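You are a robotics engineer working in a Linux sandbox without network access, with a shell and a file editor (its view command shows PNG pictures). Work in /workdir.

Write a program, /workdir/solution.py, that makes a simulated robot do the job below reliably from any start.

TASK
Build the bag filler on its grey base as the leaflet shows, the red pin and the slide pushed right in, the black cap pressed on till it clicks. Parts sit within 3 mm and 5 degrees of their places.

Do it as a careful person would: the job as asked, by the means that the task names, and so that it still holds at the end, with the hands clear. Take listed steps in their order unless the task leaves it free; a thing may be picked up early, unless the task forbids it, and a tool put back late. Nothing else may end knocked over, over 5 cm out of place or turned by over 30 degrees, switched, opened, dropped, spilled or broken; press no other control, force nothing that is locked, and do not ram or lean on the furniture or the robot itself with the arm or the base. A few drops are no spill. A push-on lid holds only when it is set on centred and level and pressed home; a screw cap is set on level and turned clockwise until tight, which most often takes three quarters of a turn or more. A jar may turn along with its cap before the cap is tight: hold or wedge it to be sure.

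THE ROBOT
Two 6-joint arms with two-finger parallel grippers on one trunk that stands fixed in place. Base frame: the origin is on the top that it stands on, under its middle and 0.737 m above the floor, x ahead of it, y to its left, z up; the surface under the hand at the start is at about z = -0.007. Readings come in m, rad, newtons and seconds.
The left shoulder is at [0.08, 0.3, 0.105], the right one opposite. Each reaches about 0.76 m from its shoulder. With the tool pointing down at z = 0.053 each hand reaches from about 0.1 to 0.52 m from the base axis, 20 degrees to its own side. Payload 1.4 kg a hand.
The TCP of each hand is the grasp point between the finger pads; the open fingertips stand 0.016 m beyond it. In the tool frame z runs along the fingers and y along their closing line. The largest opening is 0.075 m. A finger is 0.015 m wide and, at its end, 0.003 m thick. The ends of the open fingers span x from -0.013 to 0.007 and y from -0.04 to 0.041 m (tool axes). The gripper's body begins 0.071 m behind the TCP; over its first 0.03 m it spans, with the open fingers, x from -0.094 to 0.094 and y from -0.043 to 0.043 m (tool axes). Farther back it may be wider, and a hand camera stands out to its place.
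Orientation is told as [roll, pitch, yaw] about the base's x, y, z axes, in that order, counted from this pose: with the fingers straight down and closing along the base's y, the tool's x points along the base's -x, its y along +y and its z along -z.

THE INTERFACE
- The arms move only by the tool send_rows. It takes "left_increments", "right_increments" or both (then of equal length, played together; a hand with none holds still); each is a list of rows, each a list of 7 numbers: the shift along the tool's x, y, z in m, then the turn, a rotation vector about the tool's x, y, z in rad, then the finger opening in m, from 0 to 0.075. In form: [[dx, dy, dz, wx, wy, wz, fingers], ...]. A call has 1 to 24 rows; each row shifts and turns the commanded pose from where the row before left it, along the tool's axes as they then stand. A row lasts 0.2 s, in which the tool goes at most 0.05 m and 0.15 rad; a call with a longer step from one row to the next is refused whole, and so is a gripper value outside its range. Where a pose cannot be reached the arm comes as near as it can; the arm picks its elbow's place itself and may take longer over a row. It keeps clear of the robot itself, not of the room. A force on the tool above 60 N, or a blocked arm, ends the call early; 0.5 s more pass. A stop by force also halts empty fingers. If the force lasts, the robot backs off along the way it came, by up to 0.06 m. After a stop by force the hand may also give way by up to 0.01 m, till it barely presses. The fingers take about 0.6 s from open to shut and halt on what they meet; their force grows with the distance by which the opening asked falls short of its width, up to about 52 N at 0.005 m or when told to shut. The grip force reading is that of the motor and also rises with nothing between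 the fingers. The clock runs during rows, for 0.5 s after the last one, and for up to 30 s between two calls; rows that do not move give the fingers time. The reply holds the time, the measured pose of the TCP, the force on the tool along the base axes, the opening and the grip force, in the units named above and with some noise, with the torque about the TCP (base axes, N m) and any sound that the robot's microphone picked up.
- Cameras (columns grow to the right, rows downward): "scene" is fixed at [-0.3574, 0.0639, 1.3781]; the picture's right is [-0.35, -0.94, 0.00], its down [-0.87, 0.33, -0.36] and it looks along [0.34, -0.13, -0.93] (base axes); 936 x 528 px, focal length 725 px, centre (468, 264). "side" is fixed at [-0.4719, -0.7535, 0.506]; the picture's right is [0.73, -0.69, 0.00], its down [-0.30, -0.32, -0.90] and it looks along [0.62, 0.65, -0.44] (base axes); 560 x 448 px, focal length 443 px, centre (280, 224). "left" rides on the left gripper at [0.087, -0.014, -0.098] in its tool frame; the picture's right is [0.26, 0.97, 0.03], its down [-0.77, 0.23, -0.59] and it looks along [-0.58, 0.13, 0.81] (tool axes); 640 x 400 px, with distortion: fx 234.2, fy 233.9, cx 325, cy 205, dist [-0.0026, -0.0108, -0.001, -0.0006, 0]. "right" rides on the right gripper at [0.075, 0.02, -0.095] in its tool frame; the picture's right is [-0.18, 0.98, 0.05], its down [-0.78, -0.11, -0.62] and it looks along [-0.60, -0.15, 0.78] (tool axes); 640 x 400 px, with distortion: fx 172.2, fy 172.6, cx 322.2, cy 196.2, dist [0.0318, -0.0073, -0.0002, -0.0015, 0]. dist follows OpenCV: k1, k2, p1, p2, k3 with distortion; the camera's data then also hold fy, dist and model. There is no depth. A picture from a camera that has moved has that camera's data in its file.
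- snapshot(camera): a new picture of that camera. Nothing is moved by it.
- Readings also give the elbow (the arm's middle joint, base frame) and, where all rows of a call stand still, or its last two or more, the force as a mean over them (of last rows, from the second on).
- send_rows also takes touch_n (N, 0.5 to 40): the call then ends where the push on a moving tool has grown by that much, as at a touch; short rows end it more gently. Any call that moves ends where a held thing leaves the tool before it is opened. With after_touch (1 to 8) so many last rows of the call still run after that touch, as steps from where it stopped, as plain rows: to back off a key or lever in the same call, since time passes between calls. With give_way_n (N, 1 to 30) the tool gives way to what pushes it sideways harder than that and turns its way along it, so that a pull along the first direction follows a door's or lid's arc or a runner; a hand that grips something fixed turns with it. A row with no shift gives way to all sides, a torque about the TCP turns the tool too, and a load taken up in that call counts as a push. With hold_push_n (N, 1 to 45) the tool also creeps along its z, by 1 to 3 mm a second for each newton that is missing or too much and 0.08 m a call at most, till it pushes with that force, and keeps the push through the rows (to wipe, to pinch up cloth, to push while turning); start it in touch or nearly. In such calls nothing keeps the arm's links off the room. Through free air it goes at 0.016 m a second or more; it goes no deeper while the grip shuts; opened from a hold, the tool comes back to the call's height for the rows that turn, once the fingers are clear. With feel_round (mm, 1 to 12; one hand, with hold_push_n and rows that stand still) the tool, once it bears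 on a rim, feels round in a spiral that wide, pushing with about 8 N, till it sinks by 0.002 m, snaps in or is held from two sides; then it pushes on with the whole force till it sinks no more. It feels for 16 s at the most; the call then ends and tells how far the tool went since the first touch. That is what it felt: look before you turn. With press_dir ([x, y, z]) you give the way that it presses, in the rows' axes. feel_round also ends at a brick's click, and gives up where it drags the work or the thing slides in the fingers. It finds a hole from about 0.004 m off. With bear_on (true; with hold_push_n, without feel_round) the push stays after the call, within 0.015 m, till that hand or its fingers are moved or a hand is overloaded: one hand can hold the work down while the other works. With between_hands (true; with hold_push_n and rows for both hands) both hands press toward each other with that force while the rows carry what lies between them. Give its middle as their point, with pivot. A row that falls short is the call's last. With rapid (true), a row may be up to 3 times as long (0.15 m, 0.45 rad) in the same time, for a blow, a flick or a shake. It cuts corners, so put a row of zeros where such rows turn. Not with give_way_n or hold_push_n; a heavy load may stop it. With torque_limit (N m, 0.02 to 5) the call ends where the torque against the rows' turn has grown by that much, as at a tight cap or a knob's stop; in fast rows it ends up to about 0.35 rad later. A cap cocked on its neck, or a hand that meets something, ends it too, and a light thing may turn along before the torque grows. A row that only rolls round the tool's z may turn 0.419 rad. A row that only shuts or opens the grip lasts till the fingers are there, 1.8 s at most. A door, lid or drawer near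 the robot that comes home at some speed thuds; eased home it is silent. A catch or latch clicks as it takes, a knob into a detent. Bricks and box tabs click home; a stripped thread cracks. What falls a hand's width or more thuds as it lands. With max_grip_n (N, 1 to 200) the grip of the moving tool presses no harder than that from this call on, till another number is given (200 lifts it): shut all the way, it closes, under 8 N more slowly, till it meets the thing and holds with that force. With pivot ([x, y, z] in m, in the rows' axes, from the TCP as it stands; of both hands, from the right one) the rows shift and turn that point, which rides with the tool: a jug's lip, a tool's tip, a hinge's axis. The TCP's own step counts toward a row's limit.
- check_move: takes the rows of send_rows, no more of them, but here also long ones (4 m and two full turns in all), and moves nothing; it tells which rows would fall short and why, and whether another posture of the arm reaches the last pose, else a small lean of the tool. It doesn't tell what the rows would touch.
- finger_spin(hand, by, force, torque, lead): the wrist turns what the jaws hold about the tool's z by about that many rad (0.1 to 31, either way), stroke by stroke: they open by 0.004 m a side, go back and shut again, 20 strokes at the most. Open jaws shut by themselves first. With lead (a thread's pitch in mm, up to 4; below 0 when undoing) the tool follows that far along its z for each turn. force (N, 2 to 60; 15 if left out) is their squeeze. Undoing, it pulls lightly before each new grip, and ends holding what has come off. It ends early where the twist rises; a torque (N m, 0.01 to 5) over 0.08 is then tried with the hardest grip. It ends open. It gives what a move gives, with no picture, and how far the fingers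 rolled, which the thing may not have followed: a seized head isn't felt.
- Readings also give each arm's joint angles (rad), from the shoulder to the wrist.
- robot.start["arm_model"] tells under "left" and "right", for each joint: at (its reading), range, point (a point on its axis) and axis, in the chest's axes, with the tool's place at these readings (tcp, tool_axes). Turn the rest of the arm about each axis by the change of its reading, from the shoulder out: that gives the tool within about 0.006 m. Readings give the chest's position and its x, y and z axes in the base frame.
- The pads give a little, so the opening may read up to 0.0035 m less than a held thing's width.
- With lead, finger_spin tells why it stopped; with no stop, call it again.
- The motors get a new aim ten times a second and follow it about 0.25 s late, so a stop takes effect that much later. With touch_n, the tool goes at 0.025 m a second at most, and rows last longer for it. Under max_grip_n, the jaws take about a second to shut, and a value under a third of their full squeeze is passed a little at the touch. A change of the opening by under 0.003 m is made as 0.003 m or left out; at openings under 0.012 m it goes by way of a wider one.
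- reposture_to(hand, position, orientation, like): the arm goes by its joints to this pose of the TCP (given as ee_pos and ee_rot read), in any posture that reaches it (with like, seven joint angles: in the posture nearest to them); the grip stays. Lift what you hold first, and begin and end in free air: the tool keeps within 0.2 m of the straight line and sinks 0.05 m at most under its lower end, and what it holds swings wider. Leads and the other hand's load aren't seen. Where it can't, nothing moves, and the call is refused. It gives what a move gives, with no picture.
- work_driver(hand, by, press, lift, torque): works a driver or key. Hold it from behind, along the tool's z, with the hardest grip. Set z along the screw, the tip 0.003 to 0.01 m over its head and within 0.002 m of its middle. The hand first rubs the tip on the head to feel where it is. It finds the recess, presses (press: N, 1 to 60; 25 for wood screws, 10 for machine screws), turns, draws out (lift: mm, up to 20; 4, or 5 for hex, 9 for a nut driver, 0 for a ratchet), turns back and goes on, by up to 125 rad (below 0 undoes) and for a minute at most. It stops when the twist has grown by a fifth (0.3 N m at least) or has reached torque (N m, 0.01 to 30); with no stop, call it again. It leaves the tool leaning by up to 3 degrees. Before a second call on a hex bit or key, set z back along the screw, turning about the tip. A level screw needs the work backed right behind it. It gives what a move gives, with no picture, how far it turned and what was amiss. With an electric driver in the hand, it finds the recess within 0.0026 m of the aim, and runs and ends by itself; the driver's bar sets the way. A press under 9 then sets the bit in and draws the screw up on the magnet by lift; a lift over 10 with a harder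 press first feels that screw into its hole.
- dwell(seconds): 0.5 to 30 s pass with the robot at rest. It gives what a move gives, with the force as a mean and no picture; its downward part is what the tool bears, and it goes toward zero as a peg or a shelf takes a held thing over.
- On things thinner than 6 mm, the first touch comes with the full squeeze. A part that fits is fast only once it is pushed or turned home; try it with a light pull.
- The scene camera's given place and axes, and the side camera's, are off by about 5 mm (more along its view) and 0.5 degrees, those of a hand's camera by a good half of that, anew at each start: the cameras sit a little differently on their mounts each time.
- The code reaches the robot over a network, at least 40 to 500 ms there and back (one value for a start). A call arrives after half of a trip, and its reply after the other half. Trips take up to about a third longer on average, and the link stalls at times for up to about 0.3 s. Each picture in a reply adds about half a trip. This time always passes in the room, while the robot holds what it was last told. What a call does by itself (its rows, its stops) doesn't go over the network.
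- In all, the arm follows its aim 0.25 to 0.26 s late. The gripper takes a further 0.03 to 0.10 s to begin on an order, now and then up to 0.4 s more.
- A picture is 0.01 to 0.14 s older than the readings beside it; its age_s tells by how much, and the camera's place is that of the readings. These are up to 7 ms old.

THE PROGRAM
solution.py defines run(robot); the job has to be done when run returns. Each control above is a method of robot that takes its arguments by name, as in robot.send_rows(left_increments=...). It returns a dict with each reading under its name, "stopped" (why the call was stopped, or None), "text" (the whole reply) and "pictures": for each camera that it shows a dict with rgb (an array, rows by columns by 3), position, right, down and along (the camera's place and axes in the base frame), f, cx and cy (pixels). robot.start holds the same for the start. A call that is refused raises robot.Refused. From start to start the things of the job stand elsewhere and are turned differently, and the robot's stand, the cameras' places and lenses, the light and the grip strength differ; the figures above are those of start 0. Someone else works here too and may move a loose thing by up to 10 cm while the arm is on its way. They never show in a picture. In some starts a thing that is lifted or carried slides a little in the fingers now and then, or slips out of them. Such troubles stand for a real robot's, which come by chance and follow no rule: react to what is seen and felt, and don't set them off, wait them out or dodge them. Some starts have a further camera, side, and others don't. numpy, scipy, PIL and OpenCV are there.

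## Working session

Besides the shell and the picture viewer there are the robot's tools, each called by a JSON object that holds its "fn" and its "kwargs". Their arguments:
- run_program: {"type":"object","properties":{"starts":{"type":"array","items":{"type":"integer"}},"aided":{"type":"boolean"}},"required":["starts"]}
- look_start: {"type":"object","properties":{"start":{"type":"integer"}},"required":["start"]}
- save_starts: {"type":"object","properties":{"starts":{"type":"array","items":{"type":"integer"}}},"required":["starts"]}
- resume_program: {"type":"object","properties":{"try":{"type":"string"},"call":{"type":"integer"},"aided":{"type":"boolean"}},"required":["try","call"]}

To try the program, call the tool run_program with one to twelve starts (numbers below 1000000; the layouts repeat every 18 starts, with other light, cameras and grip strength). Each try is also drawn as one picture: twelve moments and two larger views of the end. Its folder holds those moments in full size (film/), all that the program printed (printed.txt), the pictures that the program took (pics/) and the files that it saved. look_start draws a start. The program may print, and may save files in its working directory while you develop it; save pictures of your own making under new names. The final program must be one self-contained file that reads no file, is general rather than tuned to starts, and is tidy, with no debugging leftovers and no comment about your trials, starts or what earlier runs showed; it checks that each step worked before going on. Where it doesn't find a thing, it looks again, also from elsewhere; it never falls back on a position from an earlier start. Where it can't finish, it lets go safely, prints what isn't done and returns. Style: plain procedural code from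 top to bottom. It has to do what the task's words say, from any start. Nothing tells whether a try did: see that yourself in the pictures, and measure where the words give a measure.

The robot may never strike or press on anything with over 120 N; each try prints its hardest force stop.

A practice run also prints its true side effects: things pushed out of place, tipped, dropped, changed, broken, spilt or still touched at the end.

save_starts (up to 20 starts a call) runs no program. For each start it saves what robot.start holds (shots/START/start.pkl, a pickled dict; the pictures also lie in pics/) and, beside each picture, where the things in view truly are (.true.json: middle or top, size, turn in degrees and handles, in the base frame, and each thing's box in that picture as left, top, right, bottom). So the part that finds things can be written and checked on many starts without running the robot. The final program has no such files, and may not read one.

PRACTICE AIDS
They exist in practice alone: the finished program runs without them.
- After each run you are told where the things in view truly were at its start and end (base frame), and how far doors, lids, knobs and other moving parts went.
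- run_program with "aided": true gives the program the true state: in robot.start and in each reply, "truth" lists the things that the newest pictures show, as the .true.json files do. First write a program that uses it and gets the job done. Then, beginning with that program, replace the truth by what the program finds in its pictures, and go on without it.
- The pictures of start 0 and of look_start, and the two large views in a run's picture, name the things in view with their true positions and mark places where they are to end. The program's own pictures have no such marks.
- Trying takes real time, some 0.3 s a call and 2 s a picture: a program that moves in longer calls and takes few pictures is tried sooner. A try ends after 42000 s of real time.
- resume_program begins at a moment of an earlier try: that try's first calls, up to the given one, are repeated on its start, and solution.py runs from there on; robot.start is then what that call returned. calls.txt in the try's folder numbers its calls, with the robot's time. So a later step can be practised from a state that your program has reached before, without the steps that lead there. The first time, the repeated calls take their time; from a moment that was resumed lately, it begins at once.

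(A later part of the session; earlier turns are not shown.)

```bash
cd /workdir/dev; cat p11_steps.py
```

```text
# ---------------------------------------------------------------- taking and setting down

PADS = np.array([0, 0, 0.008])


def rest_on(world, name, parent, pose, deviations):
    """Makes the thing ride on the parent, and takes in that it lies in this pose there, within the deviations."""
    attach(world, name, parent)
    learn(world, errors_of(name), between(world["value"][name], pose), deviations)


def squeeze(world, hand, name, grip):
    """Shuts the fingers on the part, which centres it between them. Tells whether they hold it."""
    set_jaws(world, hand, 0.0)
    if not -4 * MM < world["opening"][hand] - grip["width"] < 3 * MM:
        return False
    attach(world, name, hand)
    world["held width"] = world["opening"][hand]
    doubt(world, name, spread(0.7, 3, 0.7, 4, 1.5, 4), PADS)
    held = world["value"][name]
    grip_now = held @ grip["pose"]
    rows = np.array([np.r_[0, 1, 0, np.cross(PADS - held[:3, 3], (0, 1, 0))], np.eye(6)[3], np.eye(6)[5]])
    learn(world, rows @ errors_of(name), np.array([-apply(grip_now, PADS)[1], -grip_now[2, 1], grip_now[0, 1]]), [0.4 * MM, 0.015, 0.015])
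    return True


def see_held(world, views, name):
    """Finds how the part lies between the fingers, where it may have slid. Tells whether the pictures show it."""
    fall = DOWN @ where(world, world["parent"][name])[:3, :3] * [1, 0, 1]
    doubt(world, name, spread(0.7, 0.15, 0.7, 0.4, 2, 0.4), PADS)
    slid = [unsure(world, name, spread(3.5, 0.3, 3.5, 1, 7, 1), far * MM * fall, PADS) for far in (2, 14, 27)]
    return recognise(world, views, [name], slid)


def soundly_held(world, name, plan):
    """Whether both pads still bear on the part."""
    pads = np.array([(0, side * plan["grip"]["width"] / 2, 0.009) for side in FINGER])
    return (abs(world["opening"][plan["hand"]] - plan["grip"]["width"]) < 4 * MM
            and distance(BODY[name], apply(inv(world["value"][name]), pads)).max() < 3 * MM)


def let_go(world, hand, opening, parent="table"):
    """Eases the arm, opens the hand and draws it back."""
    name = held_by(world, hand)
    send(world, hand, np.array([world["read"][hand]] * 2))
    if name:
        attach(world, name, parent)
        doubt(world, name, spread(1, 1, 1, 1.5, 1.5, 1.5))
    set_jaws(world, hand, opening)
    glide(world, hand, where(world, hand) @ BACK, 0.012, 0.4)


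def approach(world, hand, pose, opening):
    """Travels to a little above the pose, so that the arm's sag does no harm. Tells whether it got there."""
    joints = joints_for(root(world, hand), pose)
    return reachable(world, hand, joints) and any(travel(world, hand, joints - raised * np.eye(6)[1], opening)
                                                  for raised in (0.04, 0.015))


def pick(world, name, plan):
    """Takes the part as planned and lifts it. Tells whether the hand has it."""
    hand, grip, parent = plan["hand"], plan["grip"], world["parent"][name]
    world["value"][name] = world["value"][name] @ plan["twist"]
    if not approach(world, hand, where(world, name) @ grip["pose"] @ BACK, grip["opening"]):
        return False
    for back in (0.045, 0.022):
        glide(world, hand, where(world, name) @ grip["pose"] @ shift(0, 0, -back), 4 * MM)
        if not recognise(world, [see(world, hand)], [name], [unsure(world, name, spread(6, 6, 0.5, 0.5, 0.5, 5))]):
            glide(world, hand, where(world, name) @ grip["pose"] @ BACK, 8 * MM)
            return False
    if glide(world, hand, where(world, name) @ grip["pose"], pace=0.3) and squeeze(world, hand, name, grip):
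        plan["origin"], start = where(world, name), where(world, hand)
        glide(world, hand, shift(plan["lift"]) @ start, 8 * MM, 0.3)
        if see_held(world, [see(world, hand)], name):
            return True
        glide(world, hand, shift(0.05 * plan["lift"]) @ start, 3 * MM, 0.2)
    let_go(world, hand, grip["opening"], parent)
    return False


def bring(world, name, hand, pose):
    """Carries the part to the pose, and looks on the way whether it has slid. Tells whether it is there."""
    for raised in (0.13, 0):
        joints = joints_for(root(world, hand), pose @ inv(world["value"][name])) - raised * np.eye(6)[1]
        if not reachable(world, hand, joints) or not travel(world, hand, joints):
            return False
        if raised:
            see_held(world, [see(world, hand)], name)
    return True


def set_down(world, name, plan):
    """Puts the held part on the planned spot, or else on another, or back where it came from, and lets go of it."""
    hand, lift = plan["hand"], UP * 0.04
    for spots in (plan["spots"], free_spots(world, name), free_spots(world, name, True), plan["origin"][None]):
        spot = destination(world, name, plan, spots, lift) if len(spots) else None
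        if spot is not None and bring(world, name, hand, shift(0.7 * lift) @ spot):
            see_held(world, [see(world, hand)], name)
            tool = spot @ inv(world["value"][name])
            glide(world, hand, shift(0, 0, 0.012) @ tool)
            exert(world, hand, [shift(0, 0, z * MM) @ tool for z in np.linspace(10, -4, 8)], shake=FADING / 2)
            break
    let_go(world, hand, plan["grip"]["opening"])


# ---------------------------------------------------------------- putting a part in its place

def mouth_of(world, name, plan):
    """The pose of the part's leading end as it begins to enter, and how deep it goes in from there while it is held."""
    part, goal, way = PARTS[name], goal_of(world, name), way_out(world, name)
    entry = goal @ plan["short"]
    depth = part["depth"] - (entry - goal)[:3, 3] @ way
    return shift(way * depth) @ entry @ shift(part["tip"]), depth


def tool_for(world, name, plan, height):
    """The tool pose that holds the part's leading end so far out from the mouth of its place."""
    return shift(way_out(world, name) * height) @ mouth_of(world, name, plan)[0] @ inv(world["value"][name] @ shift(PARTS[name]["tip"]))


def height_over(world, name, plan):
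    """How far the part's leading end is out from the mouth of its place."""
    return (apply(where(world, name), PARTS[name]["tip"]) - mouth_of(world, name, plan)[0][:3, 3]) @ way_out(world, name)


def sight(world, name, plan):
    """Looks at the held part and at its place with both hands' cameras. Tells whether both are where they should be."""
    hand = plan["hand"]
    glide(world, hand, tool_for(world, name, plan, 0.7 * HOVER), 3 * MM)
    views = [see(world, hand)]
    seen = int(see_work(world, views[0]))
    for _ in range(2 - seen):
        mouth, depth = mouth_of(world, name, plan)
        points = mouth[:3, 3] + np.outer([-0.005, 0.015], way_out(world, name))
        across = unit(np.cross((where(world, views[0]["camera"]) - mouth)[:3, 3], UP))
        seated = tool_for(world, name, plan, -depth)
        avoid = (gripper(seated, 0.075) + gripper(seated @ BACK, 0.075) + [(BODY[name], goal_of(world, name))]
                 + [(CAMERA, pose @ world["mount"][hand]) for pose in (seated, seated @ BACK)])
        view = look_at(world, [OTHER[hand]], points, [across + 0.4 * UP, -across + 0.4 * UP], 0.15, avoid)
        if view and see_work(world, view):
            views, seen = [view] + views, seen + 1
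    if not seen:
        locate(world, "base")
        return False
    return (see_held(world, views, name) and soundly_held(world, name, plan)
            and missed_by(world, hand, tool_for(world, name, plan, 0.7 * HOVER)) < 0.03)


def insert(world, name, plan, attempt):
    """Enters one edge of the leaning part, draws it against the wall, rights it and works it in. Tells whether it is."""
    hand, part, way = plan["hand"], PARTS[name], way_out(world, name)
    mouth, depth = mouth_of(world, name, plan)
    grip = world["value"][name] @ shift(part["tip"])
    sides = part["sides"] @ where(world, "base")[:3, :3].T * np.sign(part["reach"])
    toward = sides[np.argsort(sides @ (mouth[:3, 3] - shoulder(hand)))[attempt % len(sides)]]
    axis, offset = np.cross(way, toward) * np.sign(part["reach"]) * part["lean"], part["lean"] * 0.033

    def poses(start, end, count):
        """From one to another height, shift toward the wall and share of the lean."""
        return [nudged(mouth, np.r_[way * up + toward * aside, axis * lean]) @ inv(grip)
                for up, aside, lean in np.linspace(start, end, count)]

    above = abs(part["reach"]) * part["lean"] + 4 * MM
    if not glide(world, hand, poses((above, -offset, 1), (0, 0, 0), 1)[0], 0.8 * MM):
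        log(" unsteady", off_goal(world, name))
        return False
    log(" hover", off_goal(world, name))
    down, drag, point, rising = -2.5 * way, 0.6 * toward, grip[:3, 3], np.linspace(0, 1, 8)[:, None]
    exert(world, hand, poses((above, -offset, 1), (-4 * MM, -offset, 1), 10), shake=0.8)
    log(" touch", off_goal(world, name))
    if part["lean"]:
        level = height_over(world, name, plan)
        exert(world, hand, poses((level - 2 * MM, -offset, 1), (level - MM, MM, 1), 8), (0.6 * down + drag) * rising, point, 0.8)
        log(" drag ", off_goal(world, name))
        level = height_over(world, name, plan)
        exert(world, hand, poses((level - MM, MM, 1), (level - 2 * MM, 0.5 * MM, -0.15), 12), 0.8 * down + drag, point, 0.8)
        log(" erect", off_goal(world, name))
    for force in (0.4, 1, 2, 4):
        level = height_over(world, name, plan)
        end = max(level - 0.03 if level < -3 * MM else level - 6 * MM, -depth - MM)
        exert(world, hand, poses((level - MM, 0, 0), (end, 0, 0), 12), force * down, point, 0.8)
        log(" push ", off_goal(world, name), world["reply"][hand + "_wrist_force"])
        sunk = level - height_over(world, name, plan)
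        if level - sunk < 1 * MM - depth or (sunk < 1 * MM and level > -3 * MM):
            break
    exert(world, hand, [where(world, hand)] * 6, 0.6 * down, point, FADING[2:] / 2)
    log(" relax", off_goal(world, name))
    return level - sunk + depth < min(8 * MM, 0.6 * depth)


def deliver(world, name, plan):
    """Puts the held part in its place and lets go of it; where this grip won't do, it is set down instead."""
    hand = plan["hand"]
    for attempt in range(0 if len(plan["spots"]) else 5):
        entry = destination(world, name, plan, *entries(world, name))
        if entry is None or not soundly_held(world, name, plan):
            log("grip won't do", entry is None)
            break
        plan["short"] = inv(goal_of(world, name)) @ entry
        hover = tool_for(world, name, plan, HOVER)
        if missed_by(world, hand, hover) > 0.025 and not bring(world, name, hand, hover @ world["value"][name]):
            log("not brought")
            break
        if sight(world, name, plan):
            if insert(world, name, plan, attempt):
                return let_go(world, hand, plan["grip"]["opening"], PARTS[name]["parent"])
            out = way_out(world, name) * (HOVER - height_over(world, name, plan))
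            glide(world, hand, shift(out) @ where(world, hand), 6 * MM, 0.2)
    log("set down")
    if "short" in plan:
        world["failed"][hand].append(tool_for(world, name, plan, -mouth_of(world, name, plan)[1]))
    set_down(world, name, plan)


# ---------------------------------------------------------------- checking a part and pushing it home

def misfit(world, name):
    """How far the part is out of its place, in shares of what may pass."""
    part, pose, goal, middle = PARTS[name], where(world, name), goal_of(world, name), BODY[name]["middle"]
    offsets = inv(goal @ part["turns"]) @ pose
    offset = offsets[np.trace(offsets, axis1=1, axis2=2).argmax()]
    angles = between(np.eye(4), offset)[3:5 if len(part["turns"]) > 4 else 6]
    return max(np.abs((apply(offset, middle) - middle) / MM / (2.6, 2.6, 2.0)).max(), np.linalg.norm(angles) / np.radians(4))


def inspect(world, name, views, slack):
    """Finds how the part lies at its place. Tells whether the pictures show it there."""
    views = [view for view in views if view and see_work(world, view)]
    raised = where(world, PARTS[name]["parent"])[:3, :3].T @ way_out(world, name) * PARTS[name]["depth"] / 2
    return bool(views) and recognise(world, views, [name], [unsure(world, name, slack), unsure(world, name, 2 * slack, raised)])


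def side_view(world, name, hands):
    """A picture of the part from across the way that it is pushed in."""
    sides = (where(world, "base") @ about_z(2 if name in ("pin", "slide") else 8))[:, :3, 0] + 0.6 * UP
    button = apply(where(world, name), PARTS[name]["button"] + np.outer([0, 0.008], PARTS[name]["push"]))
    return look_at(world, hands, button if PARTS[name]["force"] else outline_of(world, name), sides, 0.13 + BODY[name]["radius"] / 2)


def press_options(world, hand, name, wrists):
    """For each set of wrist angles: the cost of pushing with them, the fingers' touching point, and the joint angles at
    the end and at the start of the push."""
    part = PARTS[name]
    start, end = apply(where(world, name), part["button"]), apply(goal_of(world, name), part["button"])
    direction = goal_of(world, name)[:3, :3] @ part["push"]
    swing = np.arctan2(*(end - shoulder(hand))[1::-1])
    axes = tool_pose(root(world, hand), np.c_[np.tile([swing, 0, 0], (len(wrists), 1)), wrists])[:, :3, :3]
    inward = direction @ axes
    tips = (np.tanh(inward * [5, 5, 0]) * [6, 2.5, 0] + [0, 0, 16]) * MM
    joints = joints_for(root(world, hand), np.array([pose_of(axes, point - (axes @ tips[..., None])[..., 0])
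                                        for point in (end, start - 0.02 * direction)]))
    leads = torques_for(hand, np.nan_to_num(joints[0]), tips, part["force"] * direction) / STIFFNESS
    spare = joint_room(np.array([joints[0], joints[1], joints[0] + leads]) - joint_error(world, hand)).min(0)
    costs = (2 * (1 - inward[:, 2]) + 6 * np.abs(leads[:, 3:]).sum(1) + 8 * np.abs(leads[:, :3]).sum(1)
             + 3 * np.maximum(0.25 - spare, 0) + ((joints[0] / [4, 3, 9, 9, 2.5, 3.5]) ** 2).sum(1))
    return np.where((spare > 0.04) & (inward[:, 2] > 0.3), costs, np.inf), tips, joints


def plan_press(world, hand, name):
    """The best way for the shut fingertips to push the part home: its cost, the tool's last pose, the touching point."""
    carried, plan = hand_balls(world, hand, 0.0), {"hand": hand, "cost": np.inf}
    wrists = world["dice"].uniform([0.1, -1.3, -1.8], [2.4, 1.3, 1.8], (6000, 3))
    for width in (0.12, 0.04, 0):
        costs, tips, joints = press_options(world, hand, name, wrists)
        best = np.argsort(costs)[:min(900, np.isfinite(costs).sum())]
        if not len(best):
            break
        tools = tool_pose(root(world, hand), joints[0, best])
        free = np.minimum(*[room(world, hand, stage[best], carried, surroundings(world, [name])) for stage in joints])
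        beside = gaps([(BODY[name], goal_of(world, name))], apply(tools, carried[carried[:, 2] < 0.005, :3]), 0.0)
        costs = costs[best] + 2 * shortage(free, 0.012) + failure_costs(world, hand, tools)
        costs[np.minimum(free, beside) < 2 * MM] = np.inf
        if costs.min() < plan["cost"]:
            plan.update(cost=costs.min(), tool=tools[costs.argmin()], tip=tips[best[costs.argmin()]])
        wrists = wrists[best[costs.argmin()]] + world["dice"].normal(0, width, (500, 3)) * [1, 1, 2]
    return plan


def press(world, name, plan, force):
    """Pushes the part home with the shut fingertips, harder and harder, until it clicks or the force is reached.

    Tells whether the push could be made as planned."""
    part, hand, axes, tip = PARTS[name], plan["hand"], plan["tool"][:3, :3], plan["tip"]
    direction = goal_of(world, name)[:3, :3] @ part["push"]

    def touching(pose, gap):
        return pose_of(axes, apply(pose, part["button"]) - axes @ tip - gap * direction)

    if not (park(world, OTHER[hand]) and approach(world, hand, touching(where(world, name), 0.02), 0.0)):
        log("no press")
        return False
    glide(world, hand, shift(0, 0, 4 * MM) @ touching(where(world, name), 0.015), 4 * MM)
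    view = see(world, hand)
    see_work(world, view)
    recognise(world, [view], [name])
    start, end = touching(where(world, name), 0.005), touching(goal_of(world, name), 0)
    if missed_by(world, hand, start) > 0.03 or not glide(world, hand, start, 0.8 * MM):
        log("press unsteady")
        return False
    before = 0
    log(" press", hand, plan["cost"], direction @ axes, between(end, where(world, hand)) * U)
    amiss = exert(world, hand, nudged(start, np.linspace(0, 1, 12)[:, None] * between(start, end)), shake=0.8)
    while before < force and not amiss and not world["clicked"]:
        log("   ", before, between(end, where(world, hand)) * U, world["reply"][hand + "_wrist_force"])
        forces = np.linspace(before, min(before + (8 if before < 30 else 4), force), 6)
        amiss, before = exert(world, hand, [end] * 6, np.outer(forces, direction), tip, 0.5), forces[-1]
    log("   ", before, between(end, where(world, hand)) * U, world["reply"][hand + "_wrist_force"])
    if not amiss:
        exert(world, hand, [end] * 6, np.outer(np.linspace(before, 0, 6), direction), tip)
    glide(world, hand, shift(0, 0, 5 * MM) @ touching(goal_of(world, name), 0.025), 8 * MM)
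    along = np.abs(part["pose"][:3, :3] @ part["push"])
    believe(world, name, part["parent"], part["pose"], spread(*(0.7 + 2 * along), 1, 1, 1))
    doubt(world, "base", spread(1, 1, 0, 0, 0, 0.7))
    return not amiss


def push_home(world, name):
    """Presses the part until it clicks, if it is the cap, or else is seen to be right in. Tells whether it is."""
    part = PARTS[name]
    along = np.abs(part["pose"][:3, :3] @ part["push"])
    for attempt in range(4):
        aside = np.cross(apply(inv(goal_of(world, name)) @ where(world, name), part["tip"]) - part["tip"], part["push"])
        plan = min([plan_press(world, hand, name) for hand in HANDS], key=lambda option: option["cost"])
        if np.linalg.norm(aside) > 6 * MM or not np.isfinite(plan["cost"]):
            log("no push", aside, plan["cost"])
            break
        if not press(world, name, plan, part["force"] + 1.5 * attempt):
            world["failed"][plan["hand"]].append(plan["tool"])
        seen = inspect(world, name, [side_view(world, name, HANDS)], spread(*(0.5 + 4 * along), 1, 1, 1))
        log("pressed", off_goal(world, name), misfit(world, name))
        if world["clicked"] if name == "cap" else seen and misfit(world, name) < 0.7 + 0.15 * attempt:
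            return True
    return False


def seat(world, name, leeway):
    """Checks the part that lies at its place, and pushes it home where it has to be. Tells whether it sits right."""
    slack, pushed = spread(4, 4, 4, 6, 6, 6), PARTS[name]["force"] > 0
    doubt(world, "base", spread(0.7, 0.7, 0, 0, 0, 0.3))
    seen = inspect(world, name, [see(world, hand) for hand in HANDS], slack)
    for hand in HANDS:
        log("let go", seen, off_goal(world, name), misfit(world, name))
        if not seen or (misfit(world, name) > 1 and not pushed):
            doubt(world, name, slack / 4)
            seen |= inspect(world, name, [side_view(world, name, [hand])], slack)
    if name == "cap" and world["clicked"]:
        return True
    if not seen:
        forget(world, name)
    return seen and (push_home(world, name) if pushed else misfit(world, name) < leeway)
```

```bash
cd /workdir/dev; cat p10_find.py p10b_survey.py
```

```text
# ---------------------------------------------------------------- finding things anywhere on the table
# A colour is a range of three logarithms, taken against the table: brightness, red over green and blue over green.

GREY = [(-0.15, 0.12), (-0.12, 0.25)]
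PATCHES = {
    "leaflet": ((0, -22, 132), 160, [(-9, 9)] + GREY),
    "hopper": ((0, 0, 60), 35, [(-0.9, 9), (0.45, 9), (-9, -0.3)]),
    "lid": ((0, 0, 8), 42, [(0.3, 9)] + GREY),
    "board": ((0, 0, 8), 135, [(-0.7, 9), (0.1, 0.4), (-0.8, -0.2)]),
    "base": ((0, 0, 11), 70, [(-1.3, 0.1), (-0.15, 0), (0.13, 0.3)]),
    "spout": ((0, 0, 40), 22, [(-0.9, 9), (-0.05, 0.45), (-9, -0.7)]),
    "slide": ((0, 5, 15), 35, [(0.25, 9)] + GREY),
    "head": ((70, 0, 35), 35, [(-2, 9), (-9, -0.45), (-0.2, 0.4)]),
    "pin": ((0, 0, 7.5), 7, [(-0.9, 9), (0.6, 9), (-0.4, 0.6)]),
    "cap": ((0, 0, 8), 11, [(-9, -0.55)] + GREY),
    "dish": ((0, 0, 10), 40, [(-0.7, 9)] + GREY),
    "cover": ((0, 0, 8), 28, [(-9, 9)] + GREY),
    "column": ((0, 0, 104), 13, [(-9, -0.45)] + GREY),
}
SURE = {"leaflet": 0.27, "board": 0.3, "pin": 0.3, "column": 0.4, "head": 0.42, "spout": 0.42}
CRADLED = shift(-0.0705, -0.126, 0.024) @ turn(0, -np.pi / 2)
CELL = 0.005
TOP = np.stack(np.meshgrid(np.arange(-27, 135) * CELL, np.arange(-141, 177) * CELL, 0, indexing="ij"), -1)[:, :, 0]


def prepared(world, view):
    """The view with its camera's pose, what may block it, its colours and its edges.

    None where it shows too little of the table, or where it is not yet known well which way the camera looked."""
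    then = {**world, "read": view["read"]}
    view = {**view, "eye": where(then, view["camera"]), "things": blockers(then, view)}
    table = apply(where(world, "table"), TOP[27:125:3, 60:300 if known(world, "leaflet") else 225:3].reshape(-1, 3))
    pixels = project(view, apply(inv(view["eye"]), table))
    seen = in_picture(view, pixels) & unhidden(view["eye"][:3, 3], table, view["things"] + surroundings(world)[-2:-1])
    swivel = influence(then, view["camera"])[3:]
    if seen.sum() < 10 or np.trace(swivel @ world["cov"] @ swivel.T) > np.radians(2) ** 2:
        return None
    logs = np.log(view["tone"] / np.median(sample(view["tone"], pixels[None, seen])[0], 0)) * 2
    colours = np.dstack([logs.max(2), logs[..., 0] - logs[..., 1], logs[..., 2] - logs[..., 1]])
    directions = edge_directions(view["tone"], 0.4)
    length = np.linalg.norm(directions, axis=2, keepdims=True)
    strong = blurred(np.dstack([directions, length]) * length ** 2, 1.2)
    return {**view, "colours": colours, "directions": directions, "strong": strong}


def usable(world, views):
    return [view for view in (prepared(world, view) for view in views) if view]


def clarity(view, points):
    """The pixels of the points, and how clearly the view shows them, from 0 to 1."""
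    eye = view["eye"][:3, 3]
    pixels = project(view, apply(inv(view["eye"]), points))
    seen = in_picture(view, pixels)
    seen[seen] = unhidden(eye, points[seen], view["things"])
    return pixels, seen * np.minimum(view["f"][0] * 2 * MM / np.linalg.norm(points - eye, axis=1), 1) ** 2


def likeness(view, name, pixels):
    """How much the pixels have the colour of the thing's patch, from 0 to 1."""
    colours, (low, high) = sample(view["colours"], pixels), np.array(PATCHES[name][2]).T
    return np.exp(-(((colours - np.clip(colours, low, high)) / [0.17, 0.09, 0.09]) ** 2).sum(-1))


def likely_tiles(world, name, views, height, width):
    """Middles of squares at this height where the views show the thing's colour and bent edges, the best first."""
    points = apply(where(world, "table"), TOP.reshape(-1, 3) + UP * (height + 3 * MM))
    coarse, size, sums = points.reshape(TOP.shape)[1::3, 1::3], PATCHES[name][1] * MM / CELL, 0
    plumb = points.reshape(TOP.shape)[:, :, None] - np.linspace(0, height - 2 * MM, 3)[:, None] * UP
    open_table = gaps(surroundings(world, ["board", "base"])[:-1], plumb, 0.0, 0.01) > 6 * MM
    for view in views:
        pixels = project(view, apply(inv(view["eye"]), points)).reshape(TOP.shape[:2] + (2,))
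        weights = clarity(view, coarse.reshape(-1, 3))[1].reshape(coarse.shape[:2]).repeat(3, 0).repeat(3, 1)
        weights = weights / (1 if view["camera"] != "scene camera" else 3)
        unexplained = open_table & (cv2.erode(weights, np.ones((5, 5))) > 0)
        edges = blurred(sample(view["strong"], pixels) * unexplained[..., None], 0.8 * size)
        bent = edges[..., 2] - np.linalg.norm(edges[..., :2], axis=2)
        sums = sums + np.dstack([likeness(view, name, pixels) * weights, bent * weights, weights])
    inner, outer = (means[..., :2] / (means[..., 2:] + 0.1) for means in (blurred(sums, 0.5 * size), blurred(sums, 1.3 * size)))
    heat = ((inner[..., 0] - 0.6 * outer[..., 0]) * np.tanh(inner[..., 1] / 0.08) * open_table).ravel()
    for other, furthest in (("base", 0.75), ("board", 0.95)):
        if known(world, other):
            heat = heat * (1 - (np.linalg.norm(points - where(world, other)[:3, 3], axis=1) / furthest) ** 4).clip(0)
    points = points[np.argsort(-heat)[:(heat > max(0.01, 0.2 * heat.max())).sum()]]
    tiles = np.c_[np.round(points[:, :2] / width) * width, points[:, 2] - 3 * MM]
    return tiles[np.sort(np.unique(tiles.round(3), axis=0, return_index=True)[1])]


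def best_views(views, point, radius):
    """The clearest view of the scene camera and the clearest of the hands' for a thing there, each with its weight."""
    around = point + 0.012 * UP + np.vstack([np.zeros(3), about_z(6)[:, :3, 0] * 0.7 * radius])
    rated = sorted([(clarity(view, around)[1].mean(), view) for view in views], key=lambda pair: -pair[0])
    scene, hands = ([pair for pair in rated if (pair[1]["camera"] == "scene camera") == kind] for kind in (True, False))
    return [pair for pair in scene[:1] + hands[:2] if pair[0] > max(0.1, 0.4 * rated[0][0])]


def rough_poses(world, name, rated, rest, spot, step):
    """Poses near the spot in which the thing's edges run most like those in the views, each with its score."""
    body, patch = BODY[name], np.array(PATCHES[name][0]) * MM
    moves = np.stack(np.meshgrid(*[np.arange(-8, 9) * step] * 2, 0), -1).reshape(-1, 3)
    moves[:, 2] = top_under(world, spot + moves) * (name in PARTS)
    alike = symmetry(name) if abs(rest[2, 2]) > 0.99 else 1
    headings = np.arange(-2, -1.1, 0.05) if name == "leaflet" else np.arange(0, 6.28 / alike, 0.3 if alike > 4 else 0.1)
    poses = shift(spot) @ turn(2, headings) @ shift(-apply(rest, patch)) @ rest
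    scores = np.zeros((len(poses), len(moves)))
    for weight, view in rated:
        to_camera = inv(view["eye"]).astype(np.float32)
        blur = min(8.0, 0.55 * step * view["f"][0] / np.linalg.norm(apply(to_camera, spot)))
        directions = blurred(view["directions"], blur) * np.hypot(1, blur / 1.6)
        ray = unit(spot - view["eye"][:3, 3])
        things = [(other, pose) for other, pose in view["things"] if other["radius"] + 1.5 * body["radius"]
                  > np.linalg.norm(np.cross(ray, apply(pose, other["middle"]) - spot))] * int(body["radius"] > 0.09)
        for i, pose in enumerate(poses):
            edges = visible_edges(view, view["eye"], body, pose, [(body, pose)] + things, 120)
            if len(edges[0]) > 11:
                moved = apply(to_camera @ pose, edges[0]) + (moves @ to_camera[:3, :3].T)[:, None]
                normals = edge_pixels(view, view["eye"], pose, *edges)[1]
                scores[i] += weight * edge_agreement(directions, project(view, moved), normals)
    best = scores.max(1) / sum(weight for weight, _ in rated)
    tops = np.flatnonzero((best >= np.roll(best, 1)) & (best >= np.roll(best, -1)) & (best > 0.8 * best.max()))
    return [(best[i], shift(moves[scores[i].argmax()]) @ poses[i]) for i in tops[np.argsort(-best[tops])][:3]]


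def evidence(name, rated, pose):
    """How well the edges in the views agree with the thing's, and how well its colour does; 1 leaves little doubt."""
    body, (patch, radius, _) = BODY[name], PATCHES[name]
    inside = apply(pose, body["inside"][np.linalg.norm(body["inside"] / MM - patch, axis=1) < 1.2 * radius][:60])
    moves = np.stack(np.meshgrid(*[np.arange(-3, 4)] * 2), -1).reshape(-1, 1, 2)
    ratings = np.zeros((len(rated), 2))
    for i, (_, view) in enumerate(rated):
        things = [thing for thing in view["things"] if thing[0] is not body]
        edges = visible_edges(view, view["eye"], body, pose, [(body, pose)] + things)
        if len(edges[0]) > 11:
            pixels, normals, _ = edge_pixels(view, view["eye"], pose, *edges)
            agreement = edge_agreement(view["directions"], pixels + moves, normals) - 1.6 / np.sqrt(len(normals))
            pixels, weights = clarity({**view, "things": things}, inside)
            colours = likeness(view, name, pixels[None] + moves[agreement.argmax()])[0]
            ratings[i] = agreement.max(), colours @ weights / (weights.sum() + 1e-6)
    edges, colour = np.average(ratings, 0, [weight for weight, _ in rated])
    colour = (colour + ratings[:, 1].max()) / 2
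    return edges / (0.85 + 0.45 / len(rated)) / SURE.get(name, 0.5), min(1.0, colour + 0.4)


def try_pose(world, name, rated, pose, slack):
    """Fits the thing to the views from this pose. Gives how well it agrees with them, and the world with that fit.

    The base's own edges and grey may pass for a shiny part, so a fit of one there counts for less."""
    trial, body = at_readings(world, rated[0][1]["read"]), BODY[name]
    tilt = {"head": 7, "pin": 3, "column": 1}.get(name, 0.3) + 4 * (abs(pose[2, 2]) < 0.99)
    believe(trial, name, "table", inv(where(world, "table")) @ pose, spread(300, 300, 0.5 * tilt, 0, 0, 0))
    doubt(trial, name, spread(0, 0, 0, tilt, tilt, 3), apply(trial["value"][name], body["middle"]))
    relative = influence(trial, name) - influence(trial, rated[0][1]["camera"])
    learn(trial, moving(relative, apply(pose, body["middle"]))[:2], np.zeros(2), [slack] * 2)
    if not recognise(trial, [view for _, view in rated], [name]):
        return 0.0, world
    on_base = name in SHINY and top_under(trial, where(trial, name)[None, :3, 3])[0] > 10 * MM
    return np.prod(evidence(name, rated, where(trial, name))) * (0.5 if on_base else 1), at_readings(trial, world["read"])


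def top_under(world, points):
    """The height over the table of the board or the base under each point; 0 where there is neither."""
    heights = np.zeros(len(points))
    for name, height in (("base", 12 * MM), ("board", 8 * MM)):
        if known(world, name):
            heights[distance(BODY[name], apply(inv(where(world, name)), points) * [1, 1, 0] + 4 * MM * UP) < 0] = height
    return heights


def loose_parts(world):
    return [name for name in PARTS if world["parent"][name] == "table" and known(world, name)]


def vacant(world, name, pose, slack):
    """Whether the thing could lie in this pose: neither sunk in another one nor within the bore of a loose part."""
    others, middle = placed(world, ["board"]) * (name != "board") + STAND, apply(pose, BODY[name]["middle"])
    bores = [where(world, other)[:3, 3] for other in loose_parts(world) if other in ("spout", "slide", "cover", "hopper")]
    return (gaps(others, apply(pose, BODY[name]["inside"][:600]), 0.0) > -slack
            and all(np.linalg.norm((bore - middle)[:2]) > 0.015 for bore in bores))


def find(world, name, views, enough=0.4, rounds=5):
    """Searches the views for a thing whose place is not known. Gives how well it agrees with them; 0 if not found."""
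    body, views = BODY[name], usable(world, views)
    patch, step = np.array(PATCHES[name][0]) * MM, np.clip(body["radius"] / 14, 2.5 * MM, 0.01)
    batches, best = [], (enough, None)
    if name == "pin" and known(world, "board"):
        pose = where(world, "board") @ CRADLED
        rated = best_views(views, pose[:3, 3], body["radius"])
        if rated and evidence(name, rated, pose)[1] > 0.8:
            believe(world, name, "board", CRADLED, spread(2, 3, 1, 2, 1, 4))
            attach(world, name, "table")
            return 0.9
    for unusual, rest in enumerate(rest_poses(name) if views else []):
        tiles = likely_tiles(world, name, views, apply(rest, patch)[2], 16 * step)
        batches += [(i + 3.5 * bool(unusual), 0.75 if unusual else 1.0, rest, tiles[8 * i:8 * i + 8]) for i in range(rounds)]
    for order, trust, rest, tiles in sorted(batches, key=lambda batch: batch[0]):
        if order >= rounds or best[0] > (1 - 0.04 * order if trust == 1 else 0.6):
            continue
        guesses = []
        for spot in tiles:
            rated = best_views(views, spot, body["radius"])
            for score, pose in rough_poses(world, name, rated, rest, spot, step) if rated else []:
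                if vacant(world, name, pose, step + 2 * MM):
                    guesses.append((trust * score / SURE.get(name, 0.5) * evidence(name, rated, pose)[1], pose))
        for score, pose in sorted(guesses, key=lambda guess: -guess[0])[:4]:
            rated = best_views(views, apply(pose, patch), body["radius"])
            if rated and score > 0.2 + 0.6 * best[0]:
                quality, fitted = try_pose(world, name, rated, pose, 0.5 * step + 2 * MM)
                best = max(best, (trust * quality, fitted), key=lambda result: result[0])
    world.update(best[1] or {})
    return best[0] if best[1] else 0.0


# ---------------------------------------------------------------- keeping track of where things are

OVERHEAD = [(0, 0, 1), (-1, 0, 1)]
SWINGS = [(0, 0), (-0.75, -0.65), (-1.5, -1.3)], [(0.7, 0.75), (1.35, 1.5)]


def look_over(world, name):
    """A close picture of the thing where it is believed to be, or None; and whether it shows the thing."""
    view = look_at(world, HANDS, outline_of(world, name), OVERHEAD[name == "column":], 0.17 + BODY[name]["radius"] / 2)
    names = world["built"] if name == "base" else [name]
    if not view or not recognise(world, [view], names, [unsure(world, name, spread(6, 6, 1, 1, 1, 5))]):
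        return view, False
    clear, pose = prepared(world, view), where(world, name)
    if name in PARTS and gaps([(BODY["base"], where(world, "base"))], apply(pose, BODY[name]["inside"]), 0.0) < -4.5 * MM:
        return view, False
    return view, not clear or evidence(name, [(1.0, clear)], pose)[0] > 0.45


def next_spot(world, name, views, last, looked):
    """Where to look for a lost thing: by turns where little is seen near its last place, and where it seems to be."""
    views = usable(world, views)
    if len(looked) % 2 and views:
        spots = likely_tiles(world, name, views, PATCHES[name][0][2] * MM, 0.04)
    else:
        spots = apply(where(world, "table"), TOP[::6, ::6].reshape(-1, 3) + 0.015 * UP)
        spots = spots[gaps(surroundings(world, ["board", "base"])[:-1], spots[:, None], 0.0) > 0.01]
        seen = np.minimum(sum(clarity(view, spots)[1] for view in views), 1)
        spots = spots[np.argsort(0.07 * len(looked) * seen + np.linalg.norm(spots - last, axis=1))]
    return next((spot for spot in spots if all(np.linalg.norm((spot - other)[:2]) > 0.07 for other in looked)), last)


def locate(world, name, views=()):
    """Makes sure by a close look of where the thing is, and searches for it if it is not there. Tells whether it is found."""
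    views, looked, last = list(views), [], where(world, name)[:3, 3] * [1, 1, 0]
    for _ in range(14):
        if known(world, name):
            view, there = look_over(world, name)
            if there:
                world["doubtful"].discard(name)
                return True
            forget(world, name)
        else:
            looked.append(next_spot(world, name, views, last, looked))
            view = look_at(world, HANDS, looked[-1] + 0.03 * about_z(6)[:, :3, 0], OVERHEAD, 0.26)
        views += [view] * bool(view) + [see(world, "scene")]
        world["doubtful"].add(name)
        if find(world, name, views) > 0.9:
            world["doubtful"].discard(name)
    return False


def look_round(world, swings):
    """Pictures from high over the table, with the arms swung in turn. The left one minds a wall not yet seen."""
    views = []
    for pair in swings:
        for hand, swing in zip(HANDS, pair):
            joints = LOOKOUT + np.eye(6)[0] * (min(swing, 0) if hand == "left" and not known(world, "leaflet") else swing)
            if room(world, hand, joints[None], carried_by(world, hand, 0.075), surroundings(world))[0] < 0.025:
                joints = LOOKOUT
            if travel(world, hand, joints):
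                views.append(see(world, hand))
        views.append(see(world, "scene"))
    return views


def survey(world):
    """Finds all things, and the arms' errors with them. Gives the names of the parts that are not found."""
    for hand in HANDS:
        fit_fingers(world, {**view_of(world["robot"].start["pictures"][hand]), "camera": hand + " camera"}, hand)
    views = [see(world, "scene")]
    for hand in HANDS:
        rise(world, hand)
    for swings, enough in zip(SWINGS, (0.9, 0.6)):
        fresh = look_round(world, swings)
        views += fresh
        for name in ("hopper", "spout", "head", "lid"):
            if not known(world, name) and find(world, name, views, 0.8, 2):
                world["doubtful"].discard(name)
        for view in fresh:
            if view["camera"] != "scene camera" and placed(world):
                recognise(world, [view], [name for name in BODY if known(world, name)])
        for name in ("board", "leaflet"):
            if not known(world, name):
                find(world, name, views, enough)
    for name in ("base", "hopper", "spout", "head", "lid", "slide", "cover", "dish", "column", "cap", "pin"):
        if not known(world, name) and find(world, name, views) > 0.85 and name != "column":
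            world["doubtful"].discard(name)
    doubtful = sorted(world["doubtful"], key=lambda name: -BODY[name]["corners"][:, 2].max())
    missing = [name for name in doubtful if not locate(world, name, views)]
    world["rightmost"] = min([pose[1, 3] for _, pose in placed(world)], default=0.0)
    for hand in HANDS if known(world, "base") else ():
        park(world, OTHER[hand])
        for side in ((0, HANDS[hand], 1.5), (-1, 0, 0.8)):
            view = look_at(world, [hand], outline_of(world, "base"), [side], 0.24)
            if view and not see_work(world, view) and not locate(world, "base"):
                return missing + ["base"]
    return missing


def check_table(world):
    """Looks from afar whether the work and the loose parts still lie where they did, and finds those that don't."""
    views = usable(world, [see(world, "scene")])
    for name in ["base"] + loose_parts(world):
        pose = where(world, name)
        rated = best_views([{**view, "things": [thing for thing in view["things"] if thing[0] is not BODY[name]]} for view in views],
                           apply(pose, BODY[name]["middle"]), BODY[name]["radius"])
        if rated and rated[0][0] > 0.6 and evidence(name, rated, pose)[0] < 0.25:
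            locate(world, name)


def find_hole(world):
    """Turns the column's frame so that its cross hole runs along y, as close looks show. Tells whether they do."""
    near = np.stack(np.meshgrid([-1.5, 0, 1.5], 0, np.arange(-3, 3.1, 1.5)), -1).reshape(-1, 1, 3)
    darkness = np.full(2, np.nan)
    for rising in (0.6, 0.9, 0.4, 0.7):
        pose = where(world, "column")
        headings = np.pi / 4 + np.arange(4) * np.pi / 2 if np.isnan(darkness).sum() != 1 else np.pi * (np.isnan(darkness[0]) / 2 + np.arange(2))
        sides = (pose @ turn(2, headings))[:, :3, 0] + 0.7 * rising * UP
        view = look_at(world, HANDS, apply(pose, [(0, 0, 0.022), (0, 0, 0.04)]), sides, 0.15)
        if not view or not recognise(world, [view], ["column"]):
            continue
        camera = where(world, view["camera"])
        for i, face in enumerate(where(world, "column") @ about_z(4)):
            mouth = apply(face, [(0, 0.012, 0.022)])
            if unit(camera[:3, 3] - mouth) @ face[:3, 1] > 0.35 and unhidden(camera[:3, 3], mouth, blockers(world, view)):
                inner, outer = (np.log(sample(view["tone"], project(view, apply(inv(camera) @ face, points * MM))).mean(2))
                                for points in (ring((0, 10, 22), radius, 1)[0] + near for radius in (1.7, 6)))
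                darkness[i % 2] = np.fmax(darkness[i % 2], (np.quantile(outer, 0.25, axis=1) - inner.mean(1)).max())
        across = np.diff(np.nan_to_num(darkness, nan=0.05))[0]
        if abs(across) > 0.07:
            world["value"]["column"] = world["value"]["column"] @ turn(2, np.pi / 2 * (across > 0))
            return True
    return False
```

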